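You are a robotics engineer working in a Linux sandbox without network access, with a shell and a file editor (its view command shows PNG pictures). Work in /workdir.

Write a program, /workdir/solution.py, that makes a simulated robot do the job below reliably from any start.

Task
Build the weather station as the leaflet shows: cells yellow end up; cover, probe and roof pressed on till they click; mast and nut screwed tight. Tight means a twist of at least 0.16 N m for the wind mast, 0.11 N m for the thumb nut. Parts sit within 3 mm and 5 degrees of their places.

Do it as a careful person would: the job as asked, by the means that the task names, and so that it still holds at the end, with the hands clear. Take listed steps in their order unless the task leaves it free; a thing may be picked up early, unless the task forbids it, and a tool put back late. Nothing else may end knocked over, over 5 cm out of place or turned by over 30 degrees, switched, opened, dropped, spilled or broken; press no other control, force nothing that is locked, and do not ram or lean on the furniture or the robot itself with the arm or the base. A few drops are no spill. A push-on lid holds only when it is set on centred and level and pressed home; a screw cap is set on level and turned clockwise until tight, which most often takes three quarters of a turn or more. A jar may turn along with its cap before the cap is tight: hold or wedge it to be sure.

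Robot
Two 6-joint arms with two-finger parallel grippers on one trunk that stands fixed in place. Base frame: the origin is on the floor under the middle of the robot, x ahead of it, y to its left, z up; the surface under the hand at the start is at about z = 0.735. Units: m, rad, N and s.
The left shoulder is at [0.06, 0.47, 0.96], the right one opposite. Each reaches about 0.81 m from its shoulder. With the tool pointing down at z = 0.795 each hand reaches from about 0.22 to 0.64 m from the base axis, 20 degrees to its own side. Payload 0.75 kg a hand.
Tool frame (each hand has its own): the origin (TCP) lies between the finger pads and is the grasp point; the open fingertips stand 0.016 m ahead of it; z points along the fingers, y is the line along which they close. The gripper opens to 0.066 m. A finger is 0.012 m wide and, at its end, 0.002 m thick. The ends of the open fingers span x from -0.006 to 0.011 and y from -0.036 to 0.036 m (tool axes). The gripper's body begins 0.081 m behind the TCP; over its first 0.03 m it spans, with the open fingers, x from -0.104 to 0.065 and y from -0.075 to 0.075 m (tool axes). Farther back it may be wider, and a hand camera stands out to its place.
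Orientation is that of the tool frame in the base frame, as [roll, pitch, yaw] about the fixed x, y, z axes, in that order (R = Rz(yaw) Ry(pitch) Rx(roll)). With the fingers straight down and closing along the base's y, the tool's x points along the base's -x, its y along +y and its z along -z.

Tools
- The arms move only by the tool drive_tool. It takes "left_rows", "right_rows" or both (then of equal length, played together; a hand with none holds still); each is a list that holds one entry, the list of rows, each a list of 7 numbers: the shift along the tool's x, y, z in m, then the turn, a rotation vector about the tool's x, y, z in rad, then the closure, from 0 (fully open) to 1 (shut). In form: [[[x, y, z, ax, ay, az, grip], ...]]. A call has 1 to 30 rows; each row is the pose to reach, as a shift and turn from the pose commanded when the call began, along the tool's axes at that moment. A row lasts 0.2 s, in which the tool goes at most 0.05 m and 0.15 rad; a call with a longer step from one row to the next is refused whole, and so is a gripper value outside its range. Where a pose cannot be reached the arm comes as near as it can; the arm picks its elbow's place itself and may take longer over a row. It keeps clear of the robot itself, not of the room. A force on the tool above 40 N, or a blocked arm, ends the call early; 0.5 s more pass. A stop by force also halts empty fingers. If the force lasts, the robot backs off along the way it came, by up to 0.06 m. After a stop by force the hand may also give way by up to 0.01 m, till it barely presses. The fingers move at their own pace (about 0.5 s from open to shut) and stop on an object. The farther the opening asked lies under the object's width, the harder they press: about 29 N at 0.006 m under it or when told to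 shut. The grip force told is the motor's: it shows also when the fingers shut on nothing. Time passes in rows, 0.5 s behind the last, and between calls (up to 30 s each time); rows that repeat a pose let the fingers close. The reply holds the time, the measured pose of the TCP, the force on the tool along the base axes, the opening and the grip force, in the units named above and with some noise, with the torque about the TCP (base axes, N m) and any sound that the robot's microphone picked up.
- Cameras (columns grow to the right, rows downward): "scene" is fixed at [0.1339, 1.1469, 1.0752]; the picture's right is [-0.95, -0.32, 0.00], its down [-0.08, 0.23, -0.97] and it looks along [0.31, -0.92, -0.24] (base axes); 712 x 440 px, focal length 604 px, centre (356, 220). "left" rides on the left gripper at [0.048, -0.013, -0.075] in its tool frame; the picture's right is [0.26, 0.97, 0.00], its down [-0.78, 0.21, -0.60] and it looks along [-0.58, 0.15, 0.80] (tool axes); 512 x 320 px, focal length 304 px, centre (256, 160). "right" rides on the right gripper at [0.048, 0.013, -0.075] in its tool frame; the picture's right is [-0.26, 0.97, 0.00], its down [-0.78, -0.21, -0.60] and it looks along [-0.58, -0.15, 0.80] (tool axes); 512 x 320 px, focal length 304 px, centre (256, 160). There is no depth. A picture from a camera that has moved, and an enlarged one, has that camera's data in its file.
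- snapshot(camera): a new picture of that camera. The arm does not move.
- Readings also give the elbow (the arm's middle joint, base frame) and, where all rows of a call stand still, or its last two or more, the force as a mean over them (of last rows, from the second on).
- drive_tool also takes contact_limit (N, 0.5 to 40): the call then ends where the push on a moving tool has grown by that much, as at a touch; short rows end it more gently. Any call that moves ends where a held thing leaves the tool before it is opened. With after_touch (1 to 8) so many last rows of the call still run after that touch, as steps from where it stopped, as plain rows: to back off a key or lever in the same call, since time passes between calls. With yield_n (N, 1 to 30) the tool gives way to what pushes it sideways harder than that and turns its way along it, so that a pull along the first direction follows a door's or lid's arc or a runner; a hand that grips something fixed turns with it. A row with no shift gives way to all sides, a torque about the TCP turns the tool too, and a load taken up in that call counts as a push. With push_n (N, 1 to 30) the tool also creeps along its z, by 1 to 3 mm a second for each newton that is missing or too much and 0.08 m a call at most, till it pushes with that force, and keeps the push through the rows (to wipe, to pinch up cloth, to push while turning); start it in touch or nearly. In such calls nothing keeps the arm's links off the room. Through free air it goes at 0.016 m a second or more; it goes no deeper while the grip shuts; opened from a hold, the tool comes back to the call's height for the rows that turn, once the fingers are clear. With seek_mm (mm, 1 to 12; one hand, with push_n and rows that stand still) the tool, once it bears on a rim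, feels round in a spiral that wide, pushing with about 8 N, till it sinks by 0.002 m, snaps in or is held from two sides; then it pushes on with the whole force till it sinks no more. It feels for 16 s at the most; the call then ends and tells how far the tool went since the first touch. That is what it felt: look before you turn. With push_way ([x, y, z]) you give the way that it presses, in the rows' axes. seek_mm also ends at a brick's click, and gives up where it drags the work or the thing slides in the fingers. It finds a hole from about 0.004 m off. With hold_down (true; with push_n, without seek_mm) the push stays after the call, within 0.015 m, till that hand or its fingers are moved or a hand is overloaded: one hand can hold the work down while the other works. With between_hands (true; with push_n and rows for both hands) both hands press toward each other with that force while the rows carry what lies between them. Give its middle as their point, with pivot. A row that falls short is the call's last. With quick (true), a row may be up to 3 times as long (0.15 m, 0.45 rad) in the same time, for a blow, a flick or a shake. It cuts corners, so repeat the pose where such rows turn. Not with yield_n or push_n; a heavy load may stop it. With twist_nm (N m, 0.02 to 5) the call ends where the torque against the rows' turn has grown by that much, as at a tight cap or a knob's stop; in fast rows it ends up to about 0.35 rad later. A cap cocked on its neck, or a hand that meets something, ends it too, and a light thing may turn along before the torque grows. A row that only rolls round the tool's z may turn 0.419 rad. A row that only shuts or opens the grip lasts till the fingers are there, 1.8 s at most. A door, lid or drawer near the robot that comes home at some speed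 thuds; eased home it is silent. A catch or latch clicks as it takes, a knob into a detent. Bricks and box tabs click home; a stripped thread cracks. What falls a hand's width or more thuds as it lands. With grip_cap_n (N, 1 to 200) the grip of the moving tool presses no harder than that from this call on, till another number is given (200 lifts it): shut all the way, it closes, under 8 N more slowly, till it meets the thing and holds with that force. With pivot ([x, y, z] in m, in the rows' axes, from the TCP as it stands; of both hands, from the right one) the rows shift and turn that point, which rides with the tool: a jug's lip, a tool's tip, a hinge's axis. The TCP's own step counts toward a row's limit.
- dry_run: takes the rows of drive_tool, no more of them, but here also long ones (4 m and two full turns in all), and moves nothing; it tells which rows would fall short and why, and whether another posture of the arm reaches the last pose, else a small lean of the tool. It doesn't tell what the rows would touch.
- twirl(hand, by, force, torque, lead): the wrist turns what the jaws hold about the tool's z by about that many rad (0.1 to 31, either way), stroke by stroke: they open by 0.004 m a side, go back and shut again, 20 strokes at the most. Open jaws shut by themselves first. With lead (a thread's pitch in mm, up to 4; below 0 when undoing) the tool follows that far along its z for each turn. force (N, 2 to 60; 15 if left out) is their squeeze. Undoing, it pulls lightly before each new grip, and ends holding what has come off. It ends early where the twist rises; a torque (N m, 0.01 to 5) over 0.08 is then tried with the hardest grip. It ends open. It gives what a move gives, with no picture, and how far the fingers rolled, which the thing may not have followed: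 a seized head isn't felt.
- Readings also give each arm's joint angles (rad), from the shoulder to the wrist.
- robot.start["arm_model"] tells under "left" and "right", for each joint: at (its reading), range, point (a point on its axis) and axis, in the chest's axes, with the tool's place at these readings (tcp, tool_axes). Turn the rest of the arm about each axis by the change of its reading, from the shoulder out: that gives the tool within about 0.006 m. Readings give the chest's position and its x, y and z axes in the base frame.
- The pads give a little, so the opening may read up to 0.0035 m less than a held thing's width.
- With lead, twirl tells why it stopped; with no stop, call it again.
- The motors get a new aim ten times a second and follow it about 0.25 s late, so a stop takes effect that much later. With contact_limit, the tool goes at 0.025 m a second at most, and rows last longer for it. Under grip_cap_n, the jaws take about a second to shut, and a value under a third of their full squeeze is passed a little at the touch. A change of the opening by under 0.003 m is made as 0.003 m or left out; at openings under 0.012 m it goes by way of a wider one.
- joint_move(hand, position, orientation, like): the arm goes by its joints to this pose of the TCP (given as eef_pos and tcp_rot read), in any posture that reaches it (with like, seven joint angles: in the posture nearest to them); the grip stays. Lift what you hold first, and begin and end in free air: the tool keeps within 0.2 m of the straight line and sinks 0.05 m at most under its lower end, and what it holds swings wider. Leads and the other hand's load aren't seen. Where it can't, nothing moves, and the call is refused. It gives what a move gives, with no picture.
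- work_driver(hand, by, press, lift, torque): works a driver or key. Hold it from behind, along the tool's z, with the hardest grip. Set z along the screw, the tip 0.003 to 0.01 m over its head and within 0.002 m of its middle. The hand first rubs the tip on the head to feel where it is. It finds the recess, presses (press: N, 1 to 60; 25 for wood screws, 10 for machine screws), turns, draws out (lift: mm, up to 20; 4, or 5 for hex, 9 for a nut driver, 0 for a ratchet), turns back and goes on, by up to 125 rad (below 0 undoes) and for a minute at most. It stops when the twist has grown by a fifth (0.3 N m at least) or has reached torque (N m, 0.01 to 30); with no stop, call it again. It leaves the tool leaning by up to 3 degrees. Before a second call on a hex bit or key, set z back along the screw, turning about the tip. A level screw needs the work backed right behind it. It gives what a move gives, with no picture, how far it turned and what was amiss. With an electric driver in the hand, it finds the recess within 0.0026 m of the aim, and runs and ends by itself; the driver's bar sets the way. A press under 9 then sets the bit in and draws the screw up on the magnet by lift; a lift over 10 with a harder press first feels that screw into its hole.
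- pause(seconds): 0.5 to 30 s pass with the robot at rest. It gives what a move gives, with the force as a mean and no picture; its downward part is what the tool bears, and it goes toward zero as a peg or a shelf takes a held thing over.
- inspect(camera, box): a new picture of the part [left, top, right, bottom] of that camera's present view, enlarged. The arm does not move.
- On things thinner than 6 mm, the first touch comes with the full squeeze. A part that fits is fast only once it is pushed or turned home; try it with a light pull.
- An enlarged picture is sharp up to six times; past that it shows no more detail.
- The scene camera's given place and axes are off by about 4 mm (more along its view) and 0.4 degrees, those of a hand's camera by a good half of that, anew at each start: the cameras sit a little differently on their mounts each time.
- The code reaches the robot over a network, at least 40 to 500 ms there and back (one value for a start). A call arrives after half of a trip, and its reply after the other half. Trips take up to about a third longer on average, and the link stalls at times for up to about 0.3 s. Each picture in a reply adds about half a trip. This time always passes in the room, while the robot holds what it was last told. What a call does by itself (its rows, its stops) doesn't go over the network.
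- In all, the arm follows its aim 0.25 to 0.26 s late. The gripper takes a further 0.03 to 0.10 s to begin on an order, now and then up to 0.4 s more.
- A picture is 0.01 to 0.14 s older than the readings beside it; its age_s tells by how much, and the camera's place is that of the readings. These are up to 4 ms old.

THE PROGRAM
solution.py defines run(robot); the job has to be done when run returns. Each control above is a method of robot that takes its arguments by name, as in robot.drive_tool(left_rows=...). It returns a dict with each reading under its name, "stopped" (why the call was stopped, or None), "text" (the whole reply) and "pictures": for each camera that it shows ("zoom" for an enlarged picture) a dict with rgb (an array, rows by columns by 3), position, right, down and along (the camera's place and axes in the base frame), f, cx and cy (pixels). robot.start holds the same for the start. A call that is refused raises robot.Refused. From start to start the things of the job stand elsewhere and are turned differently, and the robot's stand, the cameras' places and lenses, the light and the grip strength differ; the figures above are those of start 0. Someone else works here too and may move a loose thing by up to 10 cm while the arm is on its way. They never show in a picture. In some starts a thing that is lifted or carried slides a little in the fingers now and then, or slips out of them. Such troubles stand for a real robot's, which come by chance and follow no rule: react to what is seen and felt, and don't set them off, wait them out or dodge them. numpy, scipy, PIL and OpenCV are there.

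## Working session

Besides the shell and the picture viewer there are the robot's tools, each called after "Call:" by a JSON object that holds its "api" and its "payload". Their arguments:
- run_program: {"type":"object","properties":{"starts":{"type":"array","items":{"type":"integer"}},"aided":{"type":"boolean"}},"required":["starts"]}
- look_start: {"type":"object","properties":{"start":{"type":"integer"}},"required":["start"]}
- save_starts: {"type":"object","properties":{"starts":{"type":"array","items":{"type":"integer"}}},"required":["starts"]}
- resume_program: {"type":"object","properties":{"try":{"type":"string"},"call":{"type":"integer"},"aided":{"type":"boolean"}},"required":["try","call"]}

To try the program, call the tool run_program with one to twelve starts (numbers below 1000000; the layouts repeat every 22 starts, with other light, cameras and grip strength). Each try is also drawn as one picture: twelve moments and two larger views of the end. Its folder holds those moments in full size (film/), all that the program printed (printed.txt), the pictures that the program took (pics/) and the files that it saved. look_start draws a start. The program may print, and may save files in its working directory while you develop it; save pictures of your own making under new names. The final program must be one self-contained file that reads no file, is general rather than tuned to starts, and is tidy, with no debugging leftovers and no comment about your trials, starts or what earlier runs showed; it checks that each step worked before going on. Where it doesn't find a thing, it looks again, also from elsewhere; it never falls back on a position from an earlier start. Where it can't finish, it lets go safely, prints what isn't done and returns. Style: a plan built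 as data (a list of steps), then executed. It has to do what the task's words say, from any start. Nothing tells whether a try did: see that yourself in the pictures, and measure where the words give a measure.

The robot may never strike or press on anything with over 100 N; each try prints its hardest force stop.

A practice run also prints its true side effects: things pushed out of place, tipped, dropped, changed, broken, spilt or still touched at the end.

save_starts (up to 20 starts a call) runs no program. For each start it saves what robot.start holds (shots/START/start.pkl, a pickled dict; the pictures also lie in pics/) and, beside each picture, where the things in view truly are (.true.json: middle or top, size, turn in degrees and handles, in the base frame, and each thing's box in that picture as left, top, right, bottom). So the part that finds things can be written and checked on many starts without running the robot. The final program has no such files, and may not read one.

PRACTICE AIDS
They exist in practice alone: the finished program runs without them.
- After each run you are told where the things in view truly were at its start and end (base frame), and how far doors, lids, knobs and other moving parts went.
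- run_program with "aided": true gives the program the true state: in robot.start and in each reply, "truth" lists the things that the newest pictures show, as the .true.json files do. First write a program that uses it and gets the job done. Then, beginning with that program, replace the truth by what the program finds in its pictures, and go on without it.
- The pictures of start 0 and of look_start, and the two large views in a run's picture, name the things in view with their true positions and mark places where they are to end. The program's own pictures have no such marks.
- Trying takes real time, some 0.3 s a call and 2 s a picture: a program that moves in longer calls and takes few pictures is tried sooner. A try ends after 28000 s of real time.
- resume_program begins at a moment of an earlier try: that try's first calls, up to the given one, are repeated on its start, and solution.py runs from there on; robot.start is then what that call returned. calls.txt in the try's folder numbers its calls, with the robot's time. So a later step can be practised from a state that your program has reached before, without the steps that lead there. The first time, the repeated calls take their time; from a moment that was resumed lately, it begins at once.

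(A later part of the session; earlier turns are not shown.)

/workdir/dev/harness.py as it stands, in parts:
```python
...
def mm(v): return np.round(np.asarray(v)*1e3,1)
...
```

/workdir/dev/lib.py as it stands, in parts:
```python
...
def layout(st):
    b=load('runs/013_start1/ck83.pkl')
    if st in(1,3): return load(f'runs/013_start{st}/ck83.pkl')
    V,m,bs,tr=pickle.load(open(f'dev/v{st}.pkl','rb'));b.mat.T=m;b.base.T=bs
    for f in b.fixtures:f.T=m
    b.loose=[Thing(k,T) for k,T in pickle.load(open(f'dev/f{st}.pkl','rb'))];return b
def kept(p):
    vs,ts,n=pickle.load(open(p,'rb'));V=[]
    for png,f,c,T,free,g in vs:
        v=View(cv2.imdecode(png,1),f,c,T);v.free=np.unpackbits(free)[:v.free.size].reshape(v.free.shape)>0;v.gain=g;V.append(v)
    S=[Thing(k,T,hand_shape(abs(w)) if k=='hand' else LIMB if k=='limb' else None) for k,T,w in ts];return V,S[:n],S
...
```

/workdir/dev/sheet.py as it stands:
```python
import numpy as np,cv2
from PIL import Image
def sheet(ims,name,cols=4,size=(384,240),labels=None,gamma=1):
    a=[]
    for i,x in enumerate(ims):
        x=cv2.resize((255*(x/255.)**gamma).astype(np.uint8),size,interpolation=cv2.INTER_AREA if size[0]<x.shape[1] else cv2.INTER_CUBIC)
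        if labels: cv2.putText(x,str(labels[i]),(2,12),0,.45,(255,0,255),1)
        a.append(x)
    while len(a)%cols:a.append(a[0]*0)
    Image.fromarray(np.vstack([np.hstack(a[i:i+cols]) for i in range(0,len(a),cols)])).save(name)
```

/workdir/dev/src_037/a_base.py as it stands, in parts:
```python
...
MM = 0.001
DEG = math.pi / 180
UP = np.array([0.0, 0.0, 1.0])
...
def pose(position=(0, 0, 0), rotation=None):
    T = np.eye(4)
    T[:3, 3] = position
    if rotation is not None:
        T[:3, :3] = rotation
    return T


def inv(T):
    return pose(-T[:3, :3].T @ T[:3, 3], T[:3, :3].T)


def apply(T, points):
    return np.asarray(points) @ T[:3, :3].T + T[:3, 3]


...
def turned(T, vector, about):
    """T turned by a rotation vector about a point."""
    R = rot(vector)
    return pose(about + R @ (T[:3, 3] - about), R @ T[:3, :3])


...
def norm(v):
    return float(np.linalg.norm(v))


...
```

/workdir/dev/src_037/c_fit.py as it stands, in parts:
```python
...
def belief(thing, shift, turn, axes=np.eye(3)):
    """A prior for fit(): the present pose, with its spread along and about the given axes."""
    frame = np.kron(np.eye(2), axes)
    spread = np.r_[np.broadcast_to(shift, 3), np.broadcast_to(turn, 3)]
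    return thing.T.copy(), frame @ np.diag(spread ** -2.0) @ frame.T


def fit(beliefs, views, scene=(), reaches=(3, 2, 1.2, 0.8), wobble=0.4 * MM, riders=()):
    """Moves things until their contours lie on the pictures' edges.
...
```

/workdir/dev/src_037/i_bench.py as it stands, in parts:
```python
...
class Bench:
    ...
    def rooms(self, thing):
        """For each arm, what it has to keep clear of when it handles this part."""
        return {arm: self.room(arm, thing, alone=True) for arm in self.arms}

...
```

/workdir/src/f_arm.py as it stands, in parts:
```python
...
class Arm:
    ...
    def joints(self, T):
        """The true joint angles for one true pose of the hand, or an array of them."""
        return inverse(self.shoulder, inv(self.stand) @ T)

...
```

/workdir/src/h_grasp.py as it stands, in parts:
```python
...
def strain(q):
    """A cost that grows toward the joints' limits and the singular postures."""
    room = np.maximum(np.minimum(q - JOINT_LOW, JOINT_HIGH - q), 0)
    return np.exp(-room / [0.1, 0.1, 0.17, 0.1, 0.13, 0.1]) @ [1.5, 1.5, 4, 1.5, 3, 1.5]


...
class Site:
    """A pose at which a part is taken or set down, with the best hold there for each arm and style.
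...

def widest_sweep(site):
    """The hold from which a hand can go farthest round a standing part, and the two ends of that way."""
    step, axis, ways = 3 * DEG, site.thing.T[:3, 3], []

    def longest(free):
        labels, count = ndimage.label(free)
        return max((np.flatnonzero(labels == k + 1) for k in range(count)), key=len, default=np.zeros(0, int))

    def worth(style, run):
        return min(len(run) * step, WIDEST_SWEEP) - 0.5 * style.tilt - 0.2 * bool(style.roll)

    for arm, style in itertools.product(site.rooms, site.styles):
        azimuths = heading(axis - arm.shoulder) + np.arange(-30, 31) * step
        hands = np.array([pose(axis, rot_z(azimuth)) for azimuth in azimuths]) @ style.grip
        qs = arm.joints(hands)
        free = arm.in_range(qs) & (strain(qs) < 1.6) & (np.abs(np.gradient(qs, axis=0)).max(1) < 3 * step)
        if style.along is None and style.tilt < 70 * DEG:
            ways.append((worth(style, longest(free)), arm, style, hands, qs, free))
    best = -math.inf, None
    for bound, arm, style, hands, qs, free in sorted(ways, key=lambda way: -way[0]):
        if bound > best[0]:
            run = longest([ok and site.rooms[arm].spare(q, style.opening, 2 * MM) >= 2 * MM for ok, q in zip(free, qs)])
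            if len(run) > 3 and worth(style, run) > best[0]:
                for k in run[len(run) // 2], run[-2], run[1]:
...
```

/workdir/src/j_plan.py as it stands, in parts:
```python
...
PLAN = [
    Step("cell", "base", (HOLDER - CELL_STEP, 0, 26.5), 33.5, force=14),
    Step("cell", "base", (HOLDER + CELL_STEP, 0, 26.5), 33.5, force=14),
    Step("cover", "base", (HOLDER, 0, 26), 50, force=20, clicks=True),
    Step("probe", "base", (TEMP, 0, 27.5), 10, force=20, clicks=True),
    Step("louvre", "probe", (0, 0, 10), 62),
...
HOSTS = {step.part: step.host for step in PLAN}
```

View /workdir/pics/a.png

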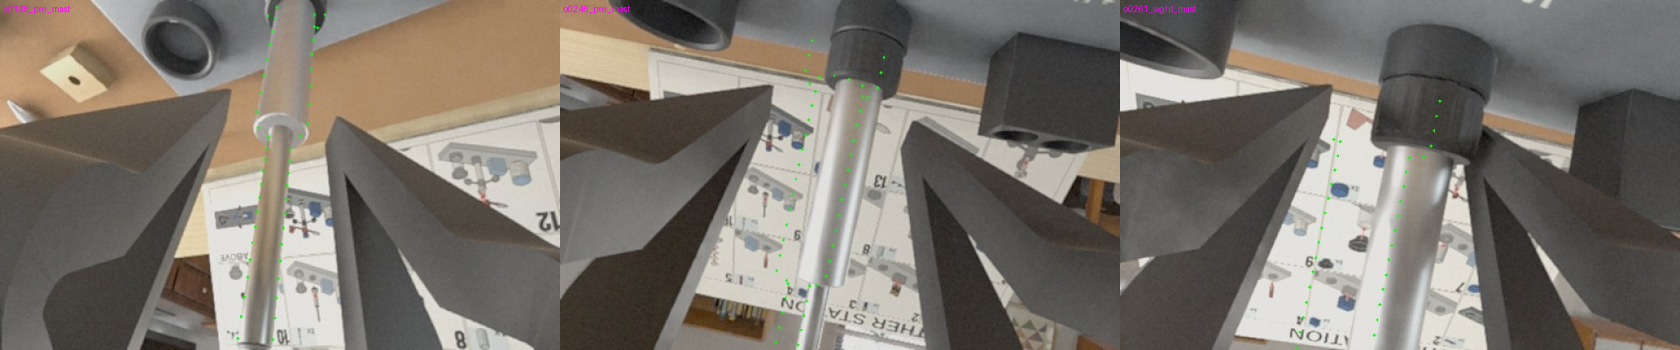

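```bash
cd /workdir; cat dev/lib.py; cat dev/plan.py; grep -n "JOINT_LOW\|JOINT_HIGH" src/a_base.py; ls dev runs | tr '\n' ' '
```

```text
import sys,glob,pickle,time;sys.path.insert(0,'dev')
from PIL import ImageDraw
from sheet import *
for f in sorted(glob.glob('src/*.py')):exec(compile(open(f).read(),f,'exec'))
exec(compile(open('dev/harness.py').read(),'harness','exec'))
def draw(v,ths,scene=None,g=.6): return overlay(v,ths,scene or ths,g)
def kind_of(t): return t['name'].split()[-1]
def load(p): return restore(pickle.load(open(p,'rb')),None)
def layout(st):
    b=load('runs/013_start1/ck83.pkl')
    if st in(1,3): return load(f'runs/013_start{st}/ck83.pkl')
    V,m,bs,tr=pickle.load(open(f'dev/v{st}.pkl','rb'));b.mat.T=m;b.base.T=bs
    for f in b.fixtures:f.T=m
    b.loose=[Thing(k,T) for k,T in pickle.load(open(f'dev/f{st}.pkl','rb'))];return b
def kept(p):
    vs,ts,n=pickle.load(open(p,'rb'));V=[]
    for png,f,c,T,free,g in vs:
        v=View(cv2.imdecode(png,1),f,c,T);v.free=np.unpackbits(free)[:v.free.size].reshape(v.free.shape)>0;v.gain=g;V.append(v)
    S=[Thing(k,T,hand_shape(abs(w)) if k=='hand' else LIMB if k=='limb' else None) for k,T,w in ts];return V,S[:n],S
class A:pass
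def stream(p):
    with open(p,'rb') as f:
        while f.peek(1):yield pickle.load(f)
exec(open('dev/lib.py').read())
for st in map(int,sys.argv[1:]):
    b=layout(st);out=[];t0=time.time()
    for step in PLAN:
        host=[t for t in [b.base]+b.built if t.kind==step.host][0];S=host.T@pose(np.array(step.place)*MM)
        th=min((t for t in b.loose if t.kind==step.part),key=lambda t:norm(t.middle-S[:3,3]));txt=step.part
        for leg in range(4):
            rooms={a:b.room(a,th,alone=True) for a in b.arms}
            start=Site(th,rooms);goal=Site(th.at(S),rooms,step.travel*MM+HOVER,FIRST_TURN*bool(step.twists),True)
            try: h,site=first_leg(start,goal,lambda:b.stages(th,rooms));arm,style=h.arm,h.style
            except Trouble: txt+=f' FAIL({len(start.holds)},{len(goal.holds)})';break
            txt+=f" {arm.name[0]}{style.tilt/DEG:.0f}{'r'*bool(style.roll)}{'E'*style.endwise}{'L'*bool(style.along)}{'^'*int(abs(norm(h.away)-LIFT)<1e-4)}({h.cost:.1f}+{site.holds[next(k for k,v in start.holds.items() if v is h)].cost:.1f})"
            if site is goal:break
            th.T=site.thing.T;txt+='>'
        th.T=S;b.loose.remove(th);b.built.append(th);out.append(txt)
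    print(st,f'{time.time()-t0:.0f}s',' | '.join(out),flush=True)
138:JOINT_LOW = np.array([-2.4, -1.2, 0.30, -2.3, 0.20, -2.95])
139:JOINT_HIGH = np.array([2.4, 1.19, 2.7, 2.3, 2.12, 2.95])
172:    return np.minimum(q - JOINT_LOW, JOINT_HIGH - q).min(-1)
dev: build.py cal.py col.py crop.py dbg.py dbg2.py det.py e1.py e10.py e2.py e3.py e4.py e5.py e6.py e7.py e8.py e9.py f0.pkl f1.pkl f11.pkl f14.pkl f16.pkl f18.pkl f2.pkl f7.pkl fing.py fit1.py found.py fr.py fr2.py grip.py harness.py kin.py lib.py lib0.py lint.py log.py mot.py ortho.py own.py p1.py p2.pkl p2.py p3.py plan.py plot.py sfm.py shapefit.py sheet.py show.py src_029 src_037 sub.py t_a.py t_cal.py t_e.py t_e2.py t_e3.py t_exp.py t_parts.py t_r.py t_stock.py t_twist.py tr13.pkl tr16.pkl tr2.pkl tr7.pkl v0.pkl v1.pkl v11.pkl v14.pkl v16.pkl v18.pkl v2.pkl v7.pkl why.py x_common.py  runs: 002_start0 003_start0 004_start0 004_start1 005_start0 006_start0 007_start1 008_start0 008_start11 008_start14 008_start16 008_start18 008_start2 008_start7 009_start1 009_start7 010_start1 011_start1 012_start1 013_start1 013_start3 014_start3 015_start3 016_start3 017_start3 018_start3 019_start3 020_start3 021_start3 022_start3 023_start3 024_start3 025_start3 026_start3 027_start3 028_start3 029_start0 029_start11 029_start13 029_start14 029_start16 029_start18 029_start2 029_start7 030_start13 030_start16 030_start2 030_start7 031_start16 031_start2 031_start4 031_start5 031_start7 031_start9 032_start16 032_start2 032_start5 032_start7 033_start2 034_start2 035_start2 036_start2 037_start2 037_start5 037_start7 038_start2 
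```

```bash
cd /workdir; export OMP_NUM_THREADS=1 OPENBLAS_NUM_THREADS=1; cat > dev/sweep.py <<'EOF'
exec(open('dev/lib.py').read())
import re
src=open('src/h_grasp.py').read()
body=src[src.index('def widest_sweep'):]
for st in (0,2,7,11,14,16):
    b=layout(st);ths={}
    for step in PLAN:
        host=[t for t in [b.base]+b.built if t.kind==step.host][0];S=host.T@pose(np.array(step.place)*MM)
        th=min((t for t in b.loose if t.kind==step.part),key=lambda t:norm(t.middle-S[:3,3]))
        th.T=S;b.loose.remove(th);b.built.append(th)
        for spot,*_ in step.twists:
            out=f'{st} {np.round(S[:2,3],2)} {spot:12}'
            for lim in (1.6,1.0,0.7,0.5):
                exec(body.replace('strain(qs) < 1.6',f'strain(qs) < {lim}'))
                try:
                    h,back,forth=widest_sweep(Site(th,b.rooms(th),spot=spot))
                    qs=np.array([h.arm.joints(turned(th.T@h.grip,a*UP,th.T[:3,3])) for a in np.linspace(back,forth,9)])
                    out+=f' | {h.arm.name[0]} t{h.style.tilt/DEG:.0f} {(back-forth)/DEG:3.0f} q3 {qs[:,2].min():.2f} q5 {qs[:,4].min():.2f}-{qs[:,4].max():.2f}'
                except Trouble: out+=' | none'
            print(out,flush=True)
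EOF
python3 dev/sweep.py
```

```text
0 [0.54 0.12] mast         | l t20 168 q3 0.53 q5 0.89-1.55 | l t20 156 q3 0.65 q5 0.89-1.46 | l t20 150 q3 0.70 q5 0.89-1.42 | l t20 144 q3 0.74 q5 0.89-1.38
0 [0.54 0.12] mast collar  | l t66  30 q3 1.32 q5 0.70-1.06 | l t66  30 q3 1.32 q5 0.70-1.06 | l t66  27 q3 1.32 q5 0.72-1.06 | l t66  27 q3 1.32 q5 0.72-1.06
0 [0.54 0.12] nut          | l t20 132 q3 0.53 q5 1.14-1.60 | l t20 126 q3 0.58 q5 1.14-1.56 | l t20 120 q3 0.64 q5 1.14-1.52 | l t28 132 q3 0.69 q5 0.89-1.49
2 [0.53 0.07] mast         | l t20 126 q3 0.53 q5 0.97-1.43 | l t28 132 q3 0.63 q5 0.72-1.37 | l t28 126 q3 0.70 q5 0.72-1.31 | l t28 120 q3 0.76 q5 0.72-1.26
2 [0.53 0.07] mast collar  | l t66  30 q3 1.10 q5 0.68-1.12 | l t66  30 q3 1.10 q5 0.68-1.12 | l t66  30 q3 1.10 q5 0.68-1.12 | l t66  30 q3 1.10 q5 0.68-1.12
2 [0.53 0.07] nut          | l t35 126 q3 0.54 q5 0.74-1.49 | l t35 120 q3 0.64 q5 0.74-1.42 | l t35 120 q3 0.64 q5 0.74-1.42 | l t40 120 q3 0.74 q5 0.59-1.35
7 [0.53 0.02] mast         | l t40 114 q3 0.58 q5 0.44-1.24 | l t40 108 q3 0.68 q5 0.44-1.17 | l t40 102 q3 0.76 q5 0.44-1.10 | l t35  90 q3 0.78 q5 0.60-1.06
7 [0.53 0.02] mast collar  | l t54  18 q3 0.93 q5 0.61-0.96 | l t54  18 q3 0.93 q5 0.61-0.96 | l t54  18 q3 0.93 q5 0.61-0.96 | l t54  15 q3 1.00 q5 0.61-0.90
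7 [0.54 0.02] nut          | l t44 108 q3 0.53 q5 0.55-1.32 | l t48 108 q3 0.64 q5 0.42-1.26 | l t48 108 q3 0.64 q5 0.42-1.26 | l t44  96 q3 0.73 q5 0.55-1.18
11 [0.59 0.02] mast         | l t44  78 q3 0.58 q5 0.47-0.99 | l t44  72 q3 0.66 q5 0.47-0.92 | l t44  66 q3 0.73 q5 0.47-0.86 | l t40  42 q3 0.79 q5 0.61-0.76
11 [0.59 0.02] mast collar  | l t51   9 q3 0.75 q5 0.61-0.81 | none | none | none
11 [0.59 0.02] nut          | l t51  78 q3 0.57 q5 0.47-1.05 | l t51  72 q3 0.67 q5 0.47-0.97 | l t51  72 q3 0.67 q5 0.47-0.97 | l t51  66 q3 0.74 q5 0.47-0.90
14 [ 0.54 -0.08] mast         | r t20 126 q3 0.54 q5 0.97-1.42 | r t28 132 q3 0.64 q5 0.71-1.36 | r t28 126 q3 0.70 q5 0.71-1.31 | r t28 120 q3 0.76 q5 0.71-1.26
14 [ 0.54 -0.08] mast collar  | r t66  30 q3 1.23 q5 0.63-1.01 | r t66  27 q3 1.23 q5 0.66-1.01 | r t66  27 q3 1.23 q5 0.66-1.01 | r t61  24 q3 1.22 q5 0.59-0.97
14 [ 0.54 -0.08] nut          | r t35 126 q3 0.56 q5 0.74-1.48 | r t35 120 q3 0.65 q5 0.74-1.41 | r t35 120 q3 0.65 q5 0.74-1.41 | r t40 120 q3 0.75 q5 0.58-1.35
16 [ 0.59 -0.03] mast         | r t40  78 q3 0.60 q5 0.57-1.02 | r t40  72 q3 0.67 q5 0.57-0.96 | r t40  66 q3 0.73 q5 0.57-0.90 | r t40  60 q3 0.78 q5 0.57-0.85
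16 [ 0.59 -0.03] mast collar  | r t66  21 q3 0.92 q5 0.50-0.86 | r t66  18 q3 0.99 q5 0.50-0.80 | r t66  15 q3 1.05 q5 0.50-0.74 | none
16 [ 0.59 -0.03] nut          | r t48  84 q3 0.55 q5 0.53-1.13 | r t48  78 q3 0.65 q5 0.53-1.05 | r t48  78 q3 0.65 q5 0.53-1.05 | r t48  72 q3 0.72 q5 0.53-0.98
```

```bash
cd /workdir; grep -H "check mast\|check nut" runs/0{29,30,31,32,33,34,35,36,37}_start*/log.txt | cut -c1-150; sed -n 1,174p src/b_shapes.py
```

```text
runs/029_start13/log.txt:check mast 0.72 [0.72 0.7  0.42] [-0.7  1.2  0.3] 0.71
runs/029_start13/log.txt:check mast 0.78 [0.78 0.45 0.35] [-0.5  1.5 -1.3] 0.70
runs/029_start16/log.txt:check mast 0.74 [0.74 0.68 0.68] [-0.5 -0.3  4.9] 0.20
runs/029_start16/log.txt:check mast 0.78 [0.78 0.73 0.31] [ 0.6 -0.6  0.6] 0.05
runs/029_start16/log.txt:check mast 0.75 [0.75 0.4  0.25] [ 0.2 -0.5 -0. ] 0.07
runs/029_start16/log.txt:check mast 0.78 [0.78 0.7  0.38] [ 0.4 -0.8  0.4] 0.06
runs/029_start7/log.txt:check mast 0.71 [0.71 0.67 0.44] [-0.4 -0.5  3.1] 0.26
runs/029_start7/log.txt:check mast 0.78 [0.78 0.68 0.32] [ 0.1 -0.3  0.2] 0.13
runs/029_start7/log.txt:check mast 0.67 [0.67 0.48 0.3 ] [ 1.2 -2.5  0.7] 0.41
runs/029_start7/log.txt:check nut 0.56 [0.28 0.56 0.56] [ 0.4 -0.7 11.1] 0.42
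runs/029_start7/log.txt:check nut 0.58 [0.58 0.54 0.53] [0.4 0.3 3.6] 1.25
runs/032_start2/log.txt:check mast 0.72 [0.72 0.62 0.45] [-0.7  0.2  1.3] 0.08
runs/032_start2/log.txt:check mast 0.68 [0.68 0.61 0.39] [ 0.7 -1.1  2.3] 0.31
runs/032_start2/log.txt:check mast 0.75 [0.75 0.69 0.34] [ 0.2 -0.1  2.3] 0.26
runs/032_start2/log.txt:check nut 0.64 [0.22 0.63 0.64] [0.3 1.  9.5] 3.14
runs/032_start2/log.txt:check nut 0.56 [0.56 0.51 0.53] [6.5 0.6 7.5] 1.52
runs/032_start5/log.txt:check mast 0.85 [0.85 0.83 0.83] [ 0.1 -0.2  2.4] 0.35
runs/032_start5/log.txt:check mast 0.92 [0.92 0.86 0.56] [0.2 0.1 3.3] 0.36
runs/032_start5/log.txt:check mast 0.88 [0.88 0.82 0.55] [ 0.5 -0.2  2. ] 0.24
runs/032_start5/log.txt:check nut 0.84 [0.84 0.78 0.78] [-0.1 -0.2  8.1] 4.03
runs/032_start5/log.txt:check nut 0.83 [0.83 0.78 0.79] [-0.5 -0.2  5.4] 3.11
runs/032_start7/log.txt:check mast 0.75 [0.75 0.66 0.66] [-0.7  0.4  1. ] 0.08
runs/032_start7/log.txt:check mast 0.73 [0.73 0.65 0.42] [-0.1 -0.1  1.4] 0.10
runs/032_start7/log.txt:check mast 0.78 [0.78 0.73 0.32] [-0.4 -0.3  1.4] 0.24
runs/032_start7/log.txt:check nut 0.75 [0.75 0.67 0.65] [0.7 0.1 7.2] 2.82
runs/032_start7/log.txt:check nut 0.65 [0.65 0.57 0.57] [ 0.4 -0.6  6.2] 0.75


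# -------------------------------------------------------------------- shapes

class Piece:
    """A convex solid, or (with `facing`) a flat mark seen from that side only."""

    def __init__(self, points, colour, facing=None):
        self.points, self.colour, self.facing = np.asarray(points, float), colour, facing
        self.middle = (self.points.min(0) + self.points.max(0)) / 2
        self.radius = np.linalg.norm(self.points - self.middle, axis=1).max()
        if facing is None:
            self.hull = ConvexHull(self.points)
            self.planes = np.unique(np.round(self.hull.equations, 6), axis=0)

    def entry(self, origin, rays):
        """How far along each ray the solid begins; infinite where the ray misses it."""
        slope = rays @ self.planes[:, :3].T
        slope[np.abs(slope) < 1e-12] = 1e-12
        depth = -(self.planes[:, :3] @ origin + self.planes[:, 3]) / slope
        near, far = np.where(slope < 0, depth, 0).max(1), np.where(slope > 0, depth, np.inf).min(1)
        return np.where(near < far, near, np.inf)

    def distance(self, points):
        return (points @ self.planes[:, :3].T + self.planes[:, 3]).max(-1)

    def skin(self, spacing):
        """Points spread over the surface."""
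        points = []
        for a, b, c in self.points[self.hull.simplices]:
            n, m = (math.ceil(norm(side) / spacing) + 1 for side in (b - a, c - a))
            u, v = np.meshgrid(np.linspace(0, 1, n), np.linspace(0, 1, m))
            inside = u + v <= 1 + 1e-9
            points.append(a + np.outer(u[inside], b - a) + np.outer(v[inside], c - a))
        points = np.vstack(points)
        return points[np.unique(np.round(points / spacing), axis=0, return_index=True)[1]]


def circle(radius, z, sides=40):
    a = np.linspace(0, 2 * math.pi, sides, endpoint=False)
    return np.c_[radius * np.cos(a), radius * np.sin(a), np.full(sides, z)]


def lathe(colour, *profile, at=(0, 0, 0), axes=np.eye(3), sides=40):
    """A turned piece from (radius, height) pairs; all in mm."""
    return Piece((np.vstack([circle(r, z, sides) for r, z in profile]) @ axes.T + at) * MM, colour)


def block(colour, xs, ys, zs, axes=np.eye(3)):
    return Piece(np.array(list(itertools.product(xs, ys, zs))) @ axes.T * MM, colour)


def loft(colour, *layers):
    """A piece through rectangles, each given as (height, x range, y range) in mm."""
    return Piece(np.array([(x, y, z) for z, xs, ys in layers for x in xs for y in ys]) * MM, colour)


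def rounded(colour, half_x, half_y, corner, *profile):
    """A box with round corners from (inset, height) pairs in mm."""
    rings = [circle(corner - inset, z, 16) @ rot_z(11.25 * DEG) for inset, z in profile]
    return Piece(np.vstack([c + np.sign(c) * [half_x - corner, half_y - corner, 0] for c in rings]) * MM, colour)


def hole(radius, z, at=(0, 0, 0), facing=1):
    return Piece((circle(radius, z, 24) + at) * MM, "shade", facing * UP)


class Shape:
    def __init__(self, *pieces):
        self.pieces = pieces
        self.solids = [p for p in pieces if p.facing is None]
        self.points = np.vstack([p.points for p in self.solids])
        self.middle = (self.points.min(0) + self.points.max(0)) / 2
        self.radius = np.linalg.norm(self.points - self.middle, axis=1).max()
        self.height = self.points[:, 2].max()

    def skin(self):
        return np.vstack([p.skin(3 * MM if p.radius < 0.1 else p.radius / 25) for p in self.solids])

    def distance(self, points):
        """How far points lie outside the shape (rather too little); below zero inside."""
        return np.min([p.distance(points) for p in self.solids], 0)


def rotor_pieces():
    yield from (lathe("black", (10.8, 0), (10.8, 30)), hole(4.6, 30))
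    cup = [(13.2 * math.cos(a), 13.2 * math.sin(a) - 1.2) for a in np.radians([0, 20, 40, 60, 78])]
    for A in (rot_z(k * 120 * DEG) for k in range(3)):
        yield block("black", (9, 39), (-1.7, 1.7), (12.1, 15.5), A)
        yield lathe("black", *cup, at=A @ [50.1, 0, 13.8], axes=A @ rot_x(90 * DEG), sides=20)


def vane_pieces():
    fin = ((-51.7, 0.7), (-51.7, 12.6), (-68.6, 39), (-88, 39), (-81.7, 0.7))
    return (lathe("red", (11, 0), (11, 22.7)), hole(4.6, 22.7),
            block("red", (-51.7, 43.1), (-2.2, 2.2), (2.2, 6.7)),
            lathe("steel", (2.2, 43.1), (4.8, 47.1), (4.8, 59.7), (0.5, 78),
                  at=(0, 0, 4.5), axes=rot_y(90 * DEG), sides=16),
            Piece(np.array([(x, y, z) for x, z in fin for y in (-1, 1)]) * MM, "red"))


# The sockets' places along the base, in mm.
TEMP, HOLDER, WIND, RAIN, CELL_STEP = -110, -35, 35, 110, 9.27

# Each shape stands upright on its origin.
SHAPES = {
    "cell": Shape(lathe("black", (7, 0), (7, 35)), lathe("yellow", (7, 35), (7, 47.6))),
    "cover": Shape(rounded("blue", 23.3, 13.7, 3, (0, 0), (0, 53), (1.5, 55))),
    "probe": Shape(lathe("red", (6.8, 10), (6.8, 70), (5.3, 72)), lathe("steel", (2.8, 0), (2.8, 10), sides=20)),
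    "louvre": Shape(lathe("white", (26, 0), (26, 8.1), (9, 13)), hole(7.5, 13)),
    "roof": Shape(lathe("blue", (26, 0), (26, 11), (20, 14.5), (11, 18), (2, 19))),
    "tube": Shape(lathe("grey", (17, 0), (17, 70))),
    "funnel": Shape(lathe("black", (13.5, 0), (13.5, 8.5)),
                    lathe("black", (17.7, 8.5), (17.7, 13), (26, 21.5), (26, 31))),
    "mast": Shape(lathe("black", (13.8, 10), (13.8, 26)), lathe("steel", (9, 26), (9, 98.3)),
                  lathe("steel", (3.9, 98.3), (3.9, 168), (2.7, 170)),
                  lathe("steel", (2.3, 0), (3, 0.8), (3, 10), sides=20)),
    "rotor": Shape(*rotor_pieces()),
    "ring": Shape(lathe("white", (10.2, 0), (11, 0.8), (11, 7.2), (10.2, 8)), hole(4.3, 8)),
    "vane": Shape(*vane_pieces()),
    "nut": Shape(lathe("blue", (13, 0), (13, 13.2), (11, 16))),
    "base": Shape(rounded("grey", 150, 42.4, 4, (0, 0), (0, 24), (2, 26)),
                  lathe("black", (14.8, 26), (14.8, 37.5), at=(TEMP, 0, 0)), hole(3, 37.5, (TEMP, 0, 0)),
                  block("black", (HOLDER - 19.5, HOLDER + 19.5), (-10.3, 10.3), (26, 60)),
                  hole(7.25, 60, (HOLDER - CELL_STEP, 0, 0)), hole(7.25, 60, (HOLDER + CELL_STEP, 0, 0)),
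                  lathe("black", (14.8, 26), (14.8, 37.5), at=(WIND, 0, 0)), hole(3.9, 37.5, (WIND, 0, 0)),
                  lathe("black", (21.4, 26), (21.4, 43.5), at=(RAIN, 0, 0))),
    # The mat and what belongs to it share one origin, under the base's middle.
    "mat": Shape(block("mat", (-430, 430), (-150, 150), (-9, 0))),
    "rack": Shape(block("wood", (-337, -193), (71, 109), (0, 19))),
    "stand": Shape(block("wood", (208, 242), (-17, 17), (0, 15))),
    "peg": Shape(lathe("wood", (3.5, 0), (3.5, 14), at=(176, 105, 0), sides=8)),
    "leaflet": Shape(loft("paper", (-9, (-235, 235), (168, 337)), (270, (-235, 235), (329, 337)))),
}
MAT_THICKNESS = 9 * MM
# Parts that may stand in a holder on the mat: the holder, and the part's place there in mm.
HOMES = {"probe": ("rack", (-215, 90, 6)), "mast": ("stand", (225, 0, 5)), "vane": ("peg", (176, 105, 0))}
HOLDERS = [holder for holder, _ in HOMES.values()]

FINGER_TIP = ((16, (-1.1, 8.8), (0, 1.7)), (-44, (-21.8, 20.6), (5.4, 28.5)))
FINGER_ROOT = ((-41, (-20, 20), (5, 27)), (-48, (-22, 28), (5, 31)), (-56, (-24, 31), (5.5, 34)),
               (-66, (-24, 30), (6, 37)), (-82, (-22, 20), (7, 42)))
HAND_BODY = (block("black", (-20, 22), (-75, 75), (-112, -80)),
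             block("black", (-35, 35), (-35, 35), (-235, -105)),
             loft("black", (-85, (-104, -60), (-23, 23)), (-140, (-112, -20), (-23, 23))),
             loft("black", (-70, (40, 66), (-30, 30)), (-100, (20, 66), (-30, 30))))
LIMB = Shape(block("black", (-36, 36), (-36, 36), (-30, 330)))


def fingers(colour, width, *lofts):
    """Both fingers' pieces at an opening in mm."""
    return [loft(colour, *[(z, xs, [side * (y + width / 2) for y in ys]) for z, xs, ys in layers])
            for layers in lofts for side in (1, -1)]


@functools.cache
def hand_shape(width):
    """The gripper in its tool frame at an opening in whole mm."""
    return Shape(*fingers("black", width, FINGER_TIP, FINGER_ROOT), *HAND_BODY)


class Thing:
    """A shape at a pose T."""

    def __init__(self, kind, T, shape=None):
        self.kind, self.T, self.shape = kind, T, shape or SHAPES[kind]

    @property
    def middle(self):
        return apply(self.T, self.shape.middle)

    def at(self, T):
        return Thing(self.kind, T, self.shape)
```

```bash
cd /workdir; export OMP_NUM_THREADS=1 OPENBLAS_NUM_THREADS=1; cat > dev/e11.py <<'EOF'
exec(open('dev/lib.py').read())
rows=[]
for p in sorted(glob.glob('runs/029_start*/o*_done_*.pkl')+glob.glob('runs/03[2-8]_start*/o*_done_*.pkl')):
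    V,(thing,host),S=kept(p)
    base=[t for t in S if t.kind=='base'][0]
    steps=[s for s in PLAN if s.part==thing.kind]
    off=lambda: min((apply(inv(host.T@pose(np.array(s.place)*MM)),thing.T[:3,3]) for s in steps),key=norm)
    on=[t for t in S if t.kind in HOSTS and t is not thing and t is not host and abs(apply(inv(base.T),t.T[:3,3])[1])<.006 and abs(apply(inv(base.T),t.T[:3,3])[0])<.12 and t.T[2,3]>.765]
    riders=[t for t in on if host.kind in('base',HOSTS[t.kind])]
    o0=off()
    sup=fit({host:belief(host,0.5*MM,0.002),thing:belief(thing,(1.5*MM,1.5*MM,3*MM),(0.03,0.03,0.2))},V,S,(2.5,1.5,0.8,0.5),1.5*MM,riders)
    print(p[5:-4].ljust(34),mm(o0),mm(off()),f'{sup[thing][0]:.2f} {sup[host][0]:.2f} {sup[host][1]}')
EOF
python3 dev/e11.py
```

```text
029_start0/o0135_done_cell         [ 1.2 -0.6  0.7] [ 1.1 -0.6  0.4] 0.96 0.72 155
029_start0/o0185_done_cell         [0.3 0.  1.1] [1.  0.5 0.2] 0.92 0.73 195
029_start0/o0239_done_cover        [0.1 1.1 1.6] [0.1 0.7 0.5] 0.78 0.81 101
029_start0/o0290_done_probe        [ 1.  -0.4  0.9] [ 0.1 -0.   0.6] 0.94 0.57 115
029_start11/o0163_done_cell        [ 0.2 -0.2  0.2] [ 0.1 -0.3  0.1] 0.60 0.87 175
029_start11/o0209_done_cell        [-0.2 -0.4  0.9] [-0.6 -0.4  0.6] 0.65 0.75 191
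029_start11/o0288_done_cover       [0.3 0.6 0.7] [0.2 0.  0.9] 0.72 0.85 102
029_start11/o0331_done_tube        [0.1 0.3 0.1] [ 0.2  0.9 -0.1] 0.68 0.76 136
029_start11/o0464_done_funnel      [ 0.3 -0.5 -1.1] [-0.4  0.1 -0.3] 0.74 0.97 32
029_start13/o0139_done_cover       [ 0.   0.1 -0.2] [-0.2  0.6  0.2] 0.73 0.82 107
029_start13/o0181_done_tube        [-0.3  0.8  0.4] [-0.2  0.5 -0.2] 0.91 0.68 131
029_start13/o0226_done_funnel      [ 0.7  0.6 -2.1] [-0.9  1.  -1.1] 0.69 1.00 22
029_start13/o0265_done_mast        [-0.7  1.2  0.3] [-0.8  0.6  0.9] 0.84 0.61 214
029_start13/o0363_done_mast        [-0.5  1.5 -1.3] [-0.7  0.5 -0.7] 0.87 0.60 212
029_start14/o0132_done_cell        [ 0.3 -0.4 -0.7] [ 0.7 -0.8  0.6] 0.80 0.87 190
029_start14/o0187_done_cell        [ 0.4  0.2 -0.3] [ 0.5 -0.3  0.3] 0.78 0.85 238
029_start14/o0267_done_cover       [-0.9  0.3  1.5] [-0.6  0.8  1.6] 0.75 0.95 95
029_start14/o0289_done_cover       [-1.1  0.2 -0.1] [-0.6  0.5  0.3] 0.75 0.94 101
029_start16/o0129_done_mast        [-0.5 -0.3  4.9] [-0.3 -0.3  5.9] 0.88 0.81 98
029_start16/o0307_done_mast        [ 0.6 -0.6  0.6] [-0.  -0.5  1.5] 0.90 0.87 108
029_start16/o0369_done_mast        [ 0.2 -0.5 -0. ] [-0.  -0.2  0.6] 0.87 0.88 105
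029_start16/o0430_done_mast        [ 0.4 -0.8  0.4] [-0.1 -0.4  1. ] 0.90 0.86 101
029_start16/o0742_done_rotor       [0.2 0.6 0.3] [0.3 0.2 1.1] 0.79 0.87 72
029_start18/o0133_done_cell        [ 1.  -0.2  0.5] [1.9 0.2 0.7] 1.00 0.85 175
029_start18/o0180_done_cell        [ 0.6 -1.1  0.6] [ 0.4 -0.   0.3] 0.99 0.80 202
029_start18/o0224_done_tube        [-1.1  0.4 -0.5] [-0.9  0.3  0.7] 0.97 0.72 102
029_start18/o0266_done_funnel      [ 0.3 -0.2  0.3] [ 0.  -0.1  0.6] 0.76 1.00 29
029_start2/o0138_done_probe        [0.3 0.1 0.3] [-0.3  0.3  0.8] 0.84 0.85 138
029_start2/o0278_done_louvre       [0.2 0.2 0.5] [0.5 0.2 0.4] 0.95 0.85 70
029_start2/o0326_done_louvre       [ 0.4 -1.6  0.2] [ 0.2 -0.4  0.2] 0.94 0.73 104
029_start2/o0371_done_louvre       [-0.1  0.1 -2.1] [ 0.5 -0.3  0. ] 1.00 0.92 105
029_start2/o0419_done_louvre       [ 1.6  0.9 -0.8] [ 0.4 -0.2 -0.1] 0.99 0.72 82
029_start2/o0464_done_roof         [-0.5  2.3 -3.2] [-0.7  0.6 -0.8] 0.68 0.97 84
029_start7/o0125_done_mast         [-0.4 -0.5  3.1] [ 0.3 -0.3  4.8] 0.85 0.87 120
029_start7/o0304_done_mast         [ 0.1 -0.3  0.2] [0.  0.1 0.4] 0.86 0.75 104
029_start7/o0404_done_mast         [ 1.2 -2.5  0.7] [ 1.1 -0.   0.4] 0.86 0.71 101
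029_start7/o0536_done_rotor        [-0.2  0.1  0.6] [-0.4 -0.3  0.9] 0.86 0.85 72
029_start7/o0586_done_ring         [ 0.5 -0.1 -0.5] [-0.2 -0.2 -0.5] 0.79 0.86 134
029_start7/o0630_done_vane         [-0.1  0.4  0.5] [-0.1  0.4  0.8] 0.71 0.57 152
029_start7/o1891_done_nut          [ 0.4 -0.7  9.1] [-0.3 -0.6  8.5] 0.75 0.72 140
029_start7/o1988_done_nut          [0.4 0.3 1.6] [ 0.2 -0.4  1.2] 0.74 0.81 129
032_start2/o0127_done_mast         [-0.7  0.2  1.3] [-0.  -0.2  0.8] 0.86 0.72 100
032_start2/o0176_done_mast         [ 0.7 -1.1  2.3] [0.6 0.3 2.8] 0.88 0.86 122
032_start2/o0234_done_mast         [ 0.2 -0.1  2.3] [ 0.3 -0.2  2.7] 0.87 0.77 101
032_start2/o0293_done_nut          [0.3 1.  9.5] [ 0.2 -0.4  9.9] 0.82 1.00 37
032_start2/o0340_done_nut          [6.5 0.6 7.5] [7.8 0.6 7.9] 0.74 0.86 31
032_start5/o0131_done_mast         [ 0.1 -0.2  2.4] [-0.2 -0.1  2.5] 0.88 0.91 106
032_start5/o0177_done_mast         [0.2 0.1 3.3] [ 0.1 -0.3  3.7] 1.00 0.90 125
032_start5/o0233_done_mast         [ 0.5 -0.2  2. ] [ 0.2 -0.5  2.2] 0.95 0.91 126
032_start5/o0276_done_nut          [-0.1 -0.2  8.1] [ 1.1 -0.   8.9] 0.89 1.00 29
032_start5/o0329_done_nut          [-0.5 -0.2  5.4] [0.7 0.1 6. ] 0.86 0.94 30
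032_start7/o0127_done_mast         [-0.7  0.4  1. ] [0.  0.2 1.5] 0.91 0.90 122
032_start7/o0186_done_mast         [-0.1 -0.1  1.4] [0.  0.1 2.2] 0.89 0.88 128
032_start7/o0245_done_mast         [-0.4 -0.3  1.4] [ 0.2 -0.4  1.3] 0.92 0.92 120
032_start7/o0288_done_nut          [0.7 0.1 7.2] [-0.5 -0.   7.6] 0.86 0.97 32
032_start7/o0341_done_nut          [ 0.4 -0.6  6.2] [-0.1 -0.2  6.8] 0.74 1.00 32
038_start2/o0134_done_mast         [-0.6 -0.1  1. ] [ 0.3 -0.5  1.8] 0.82 0.78 107
```

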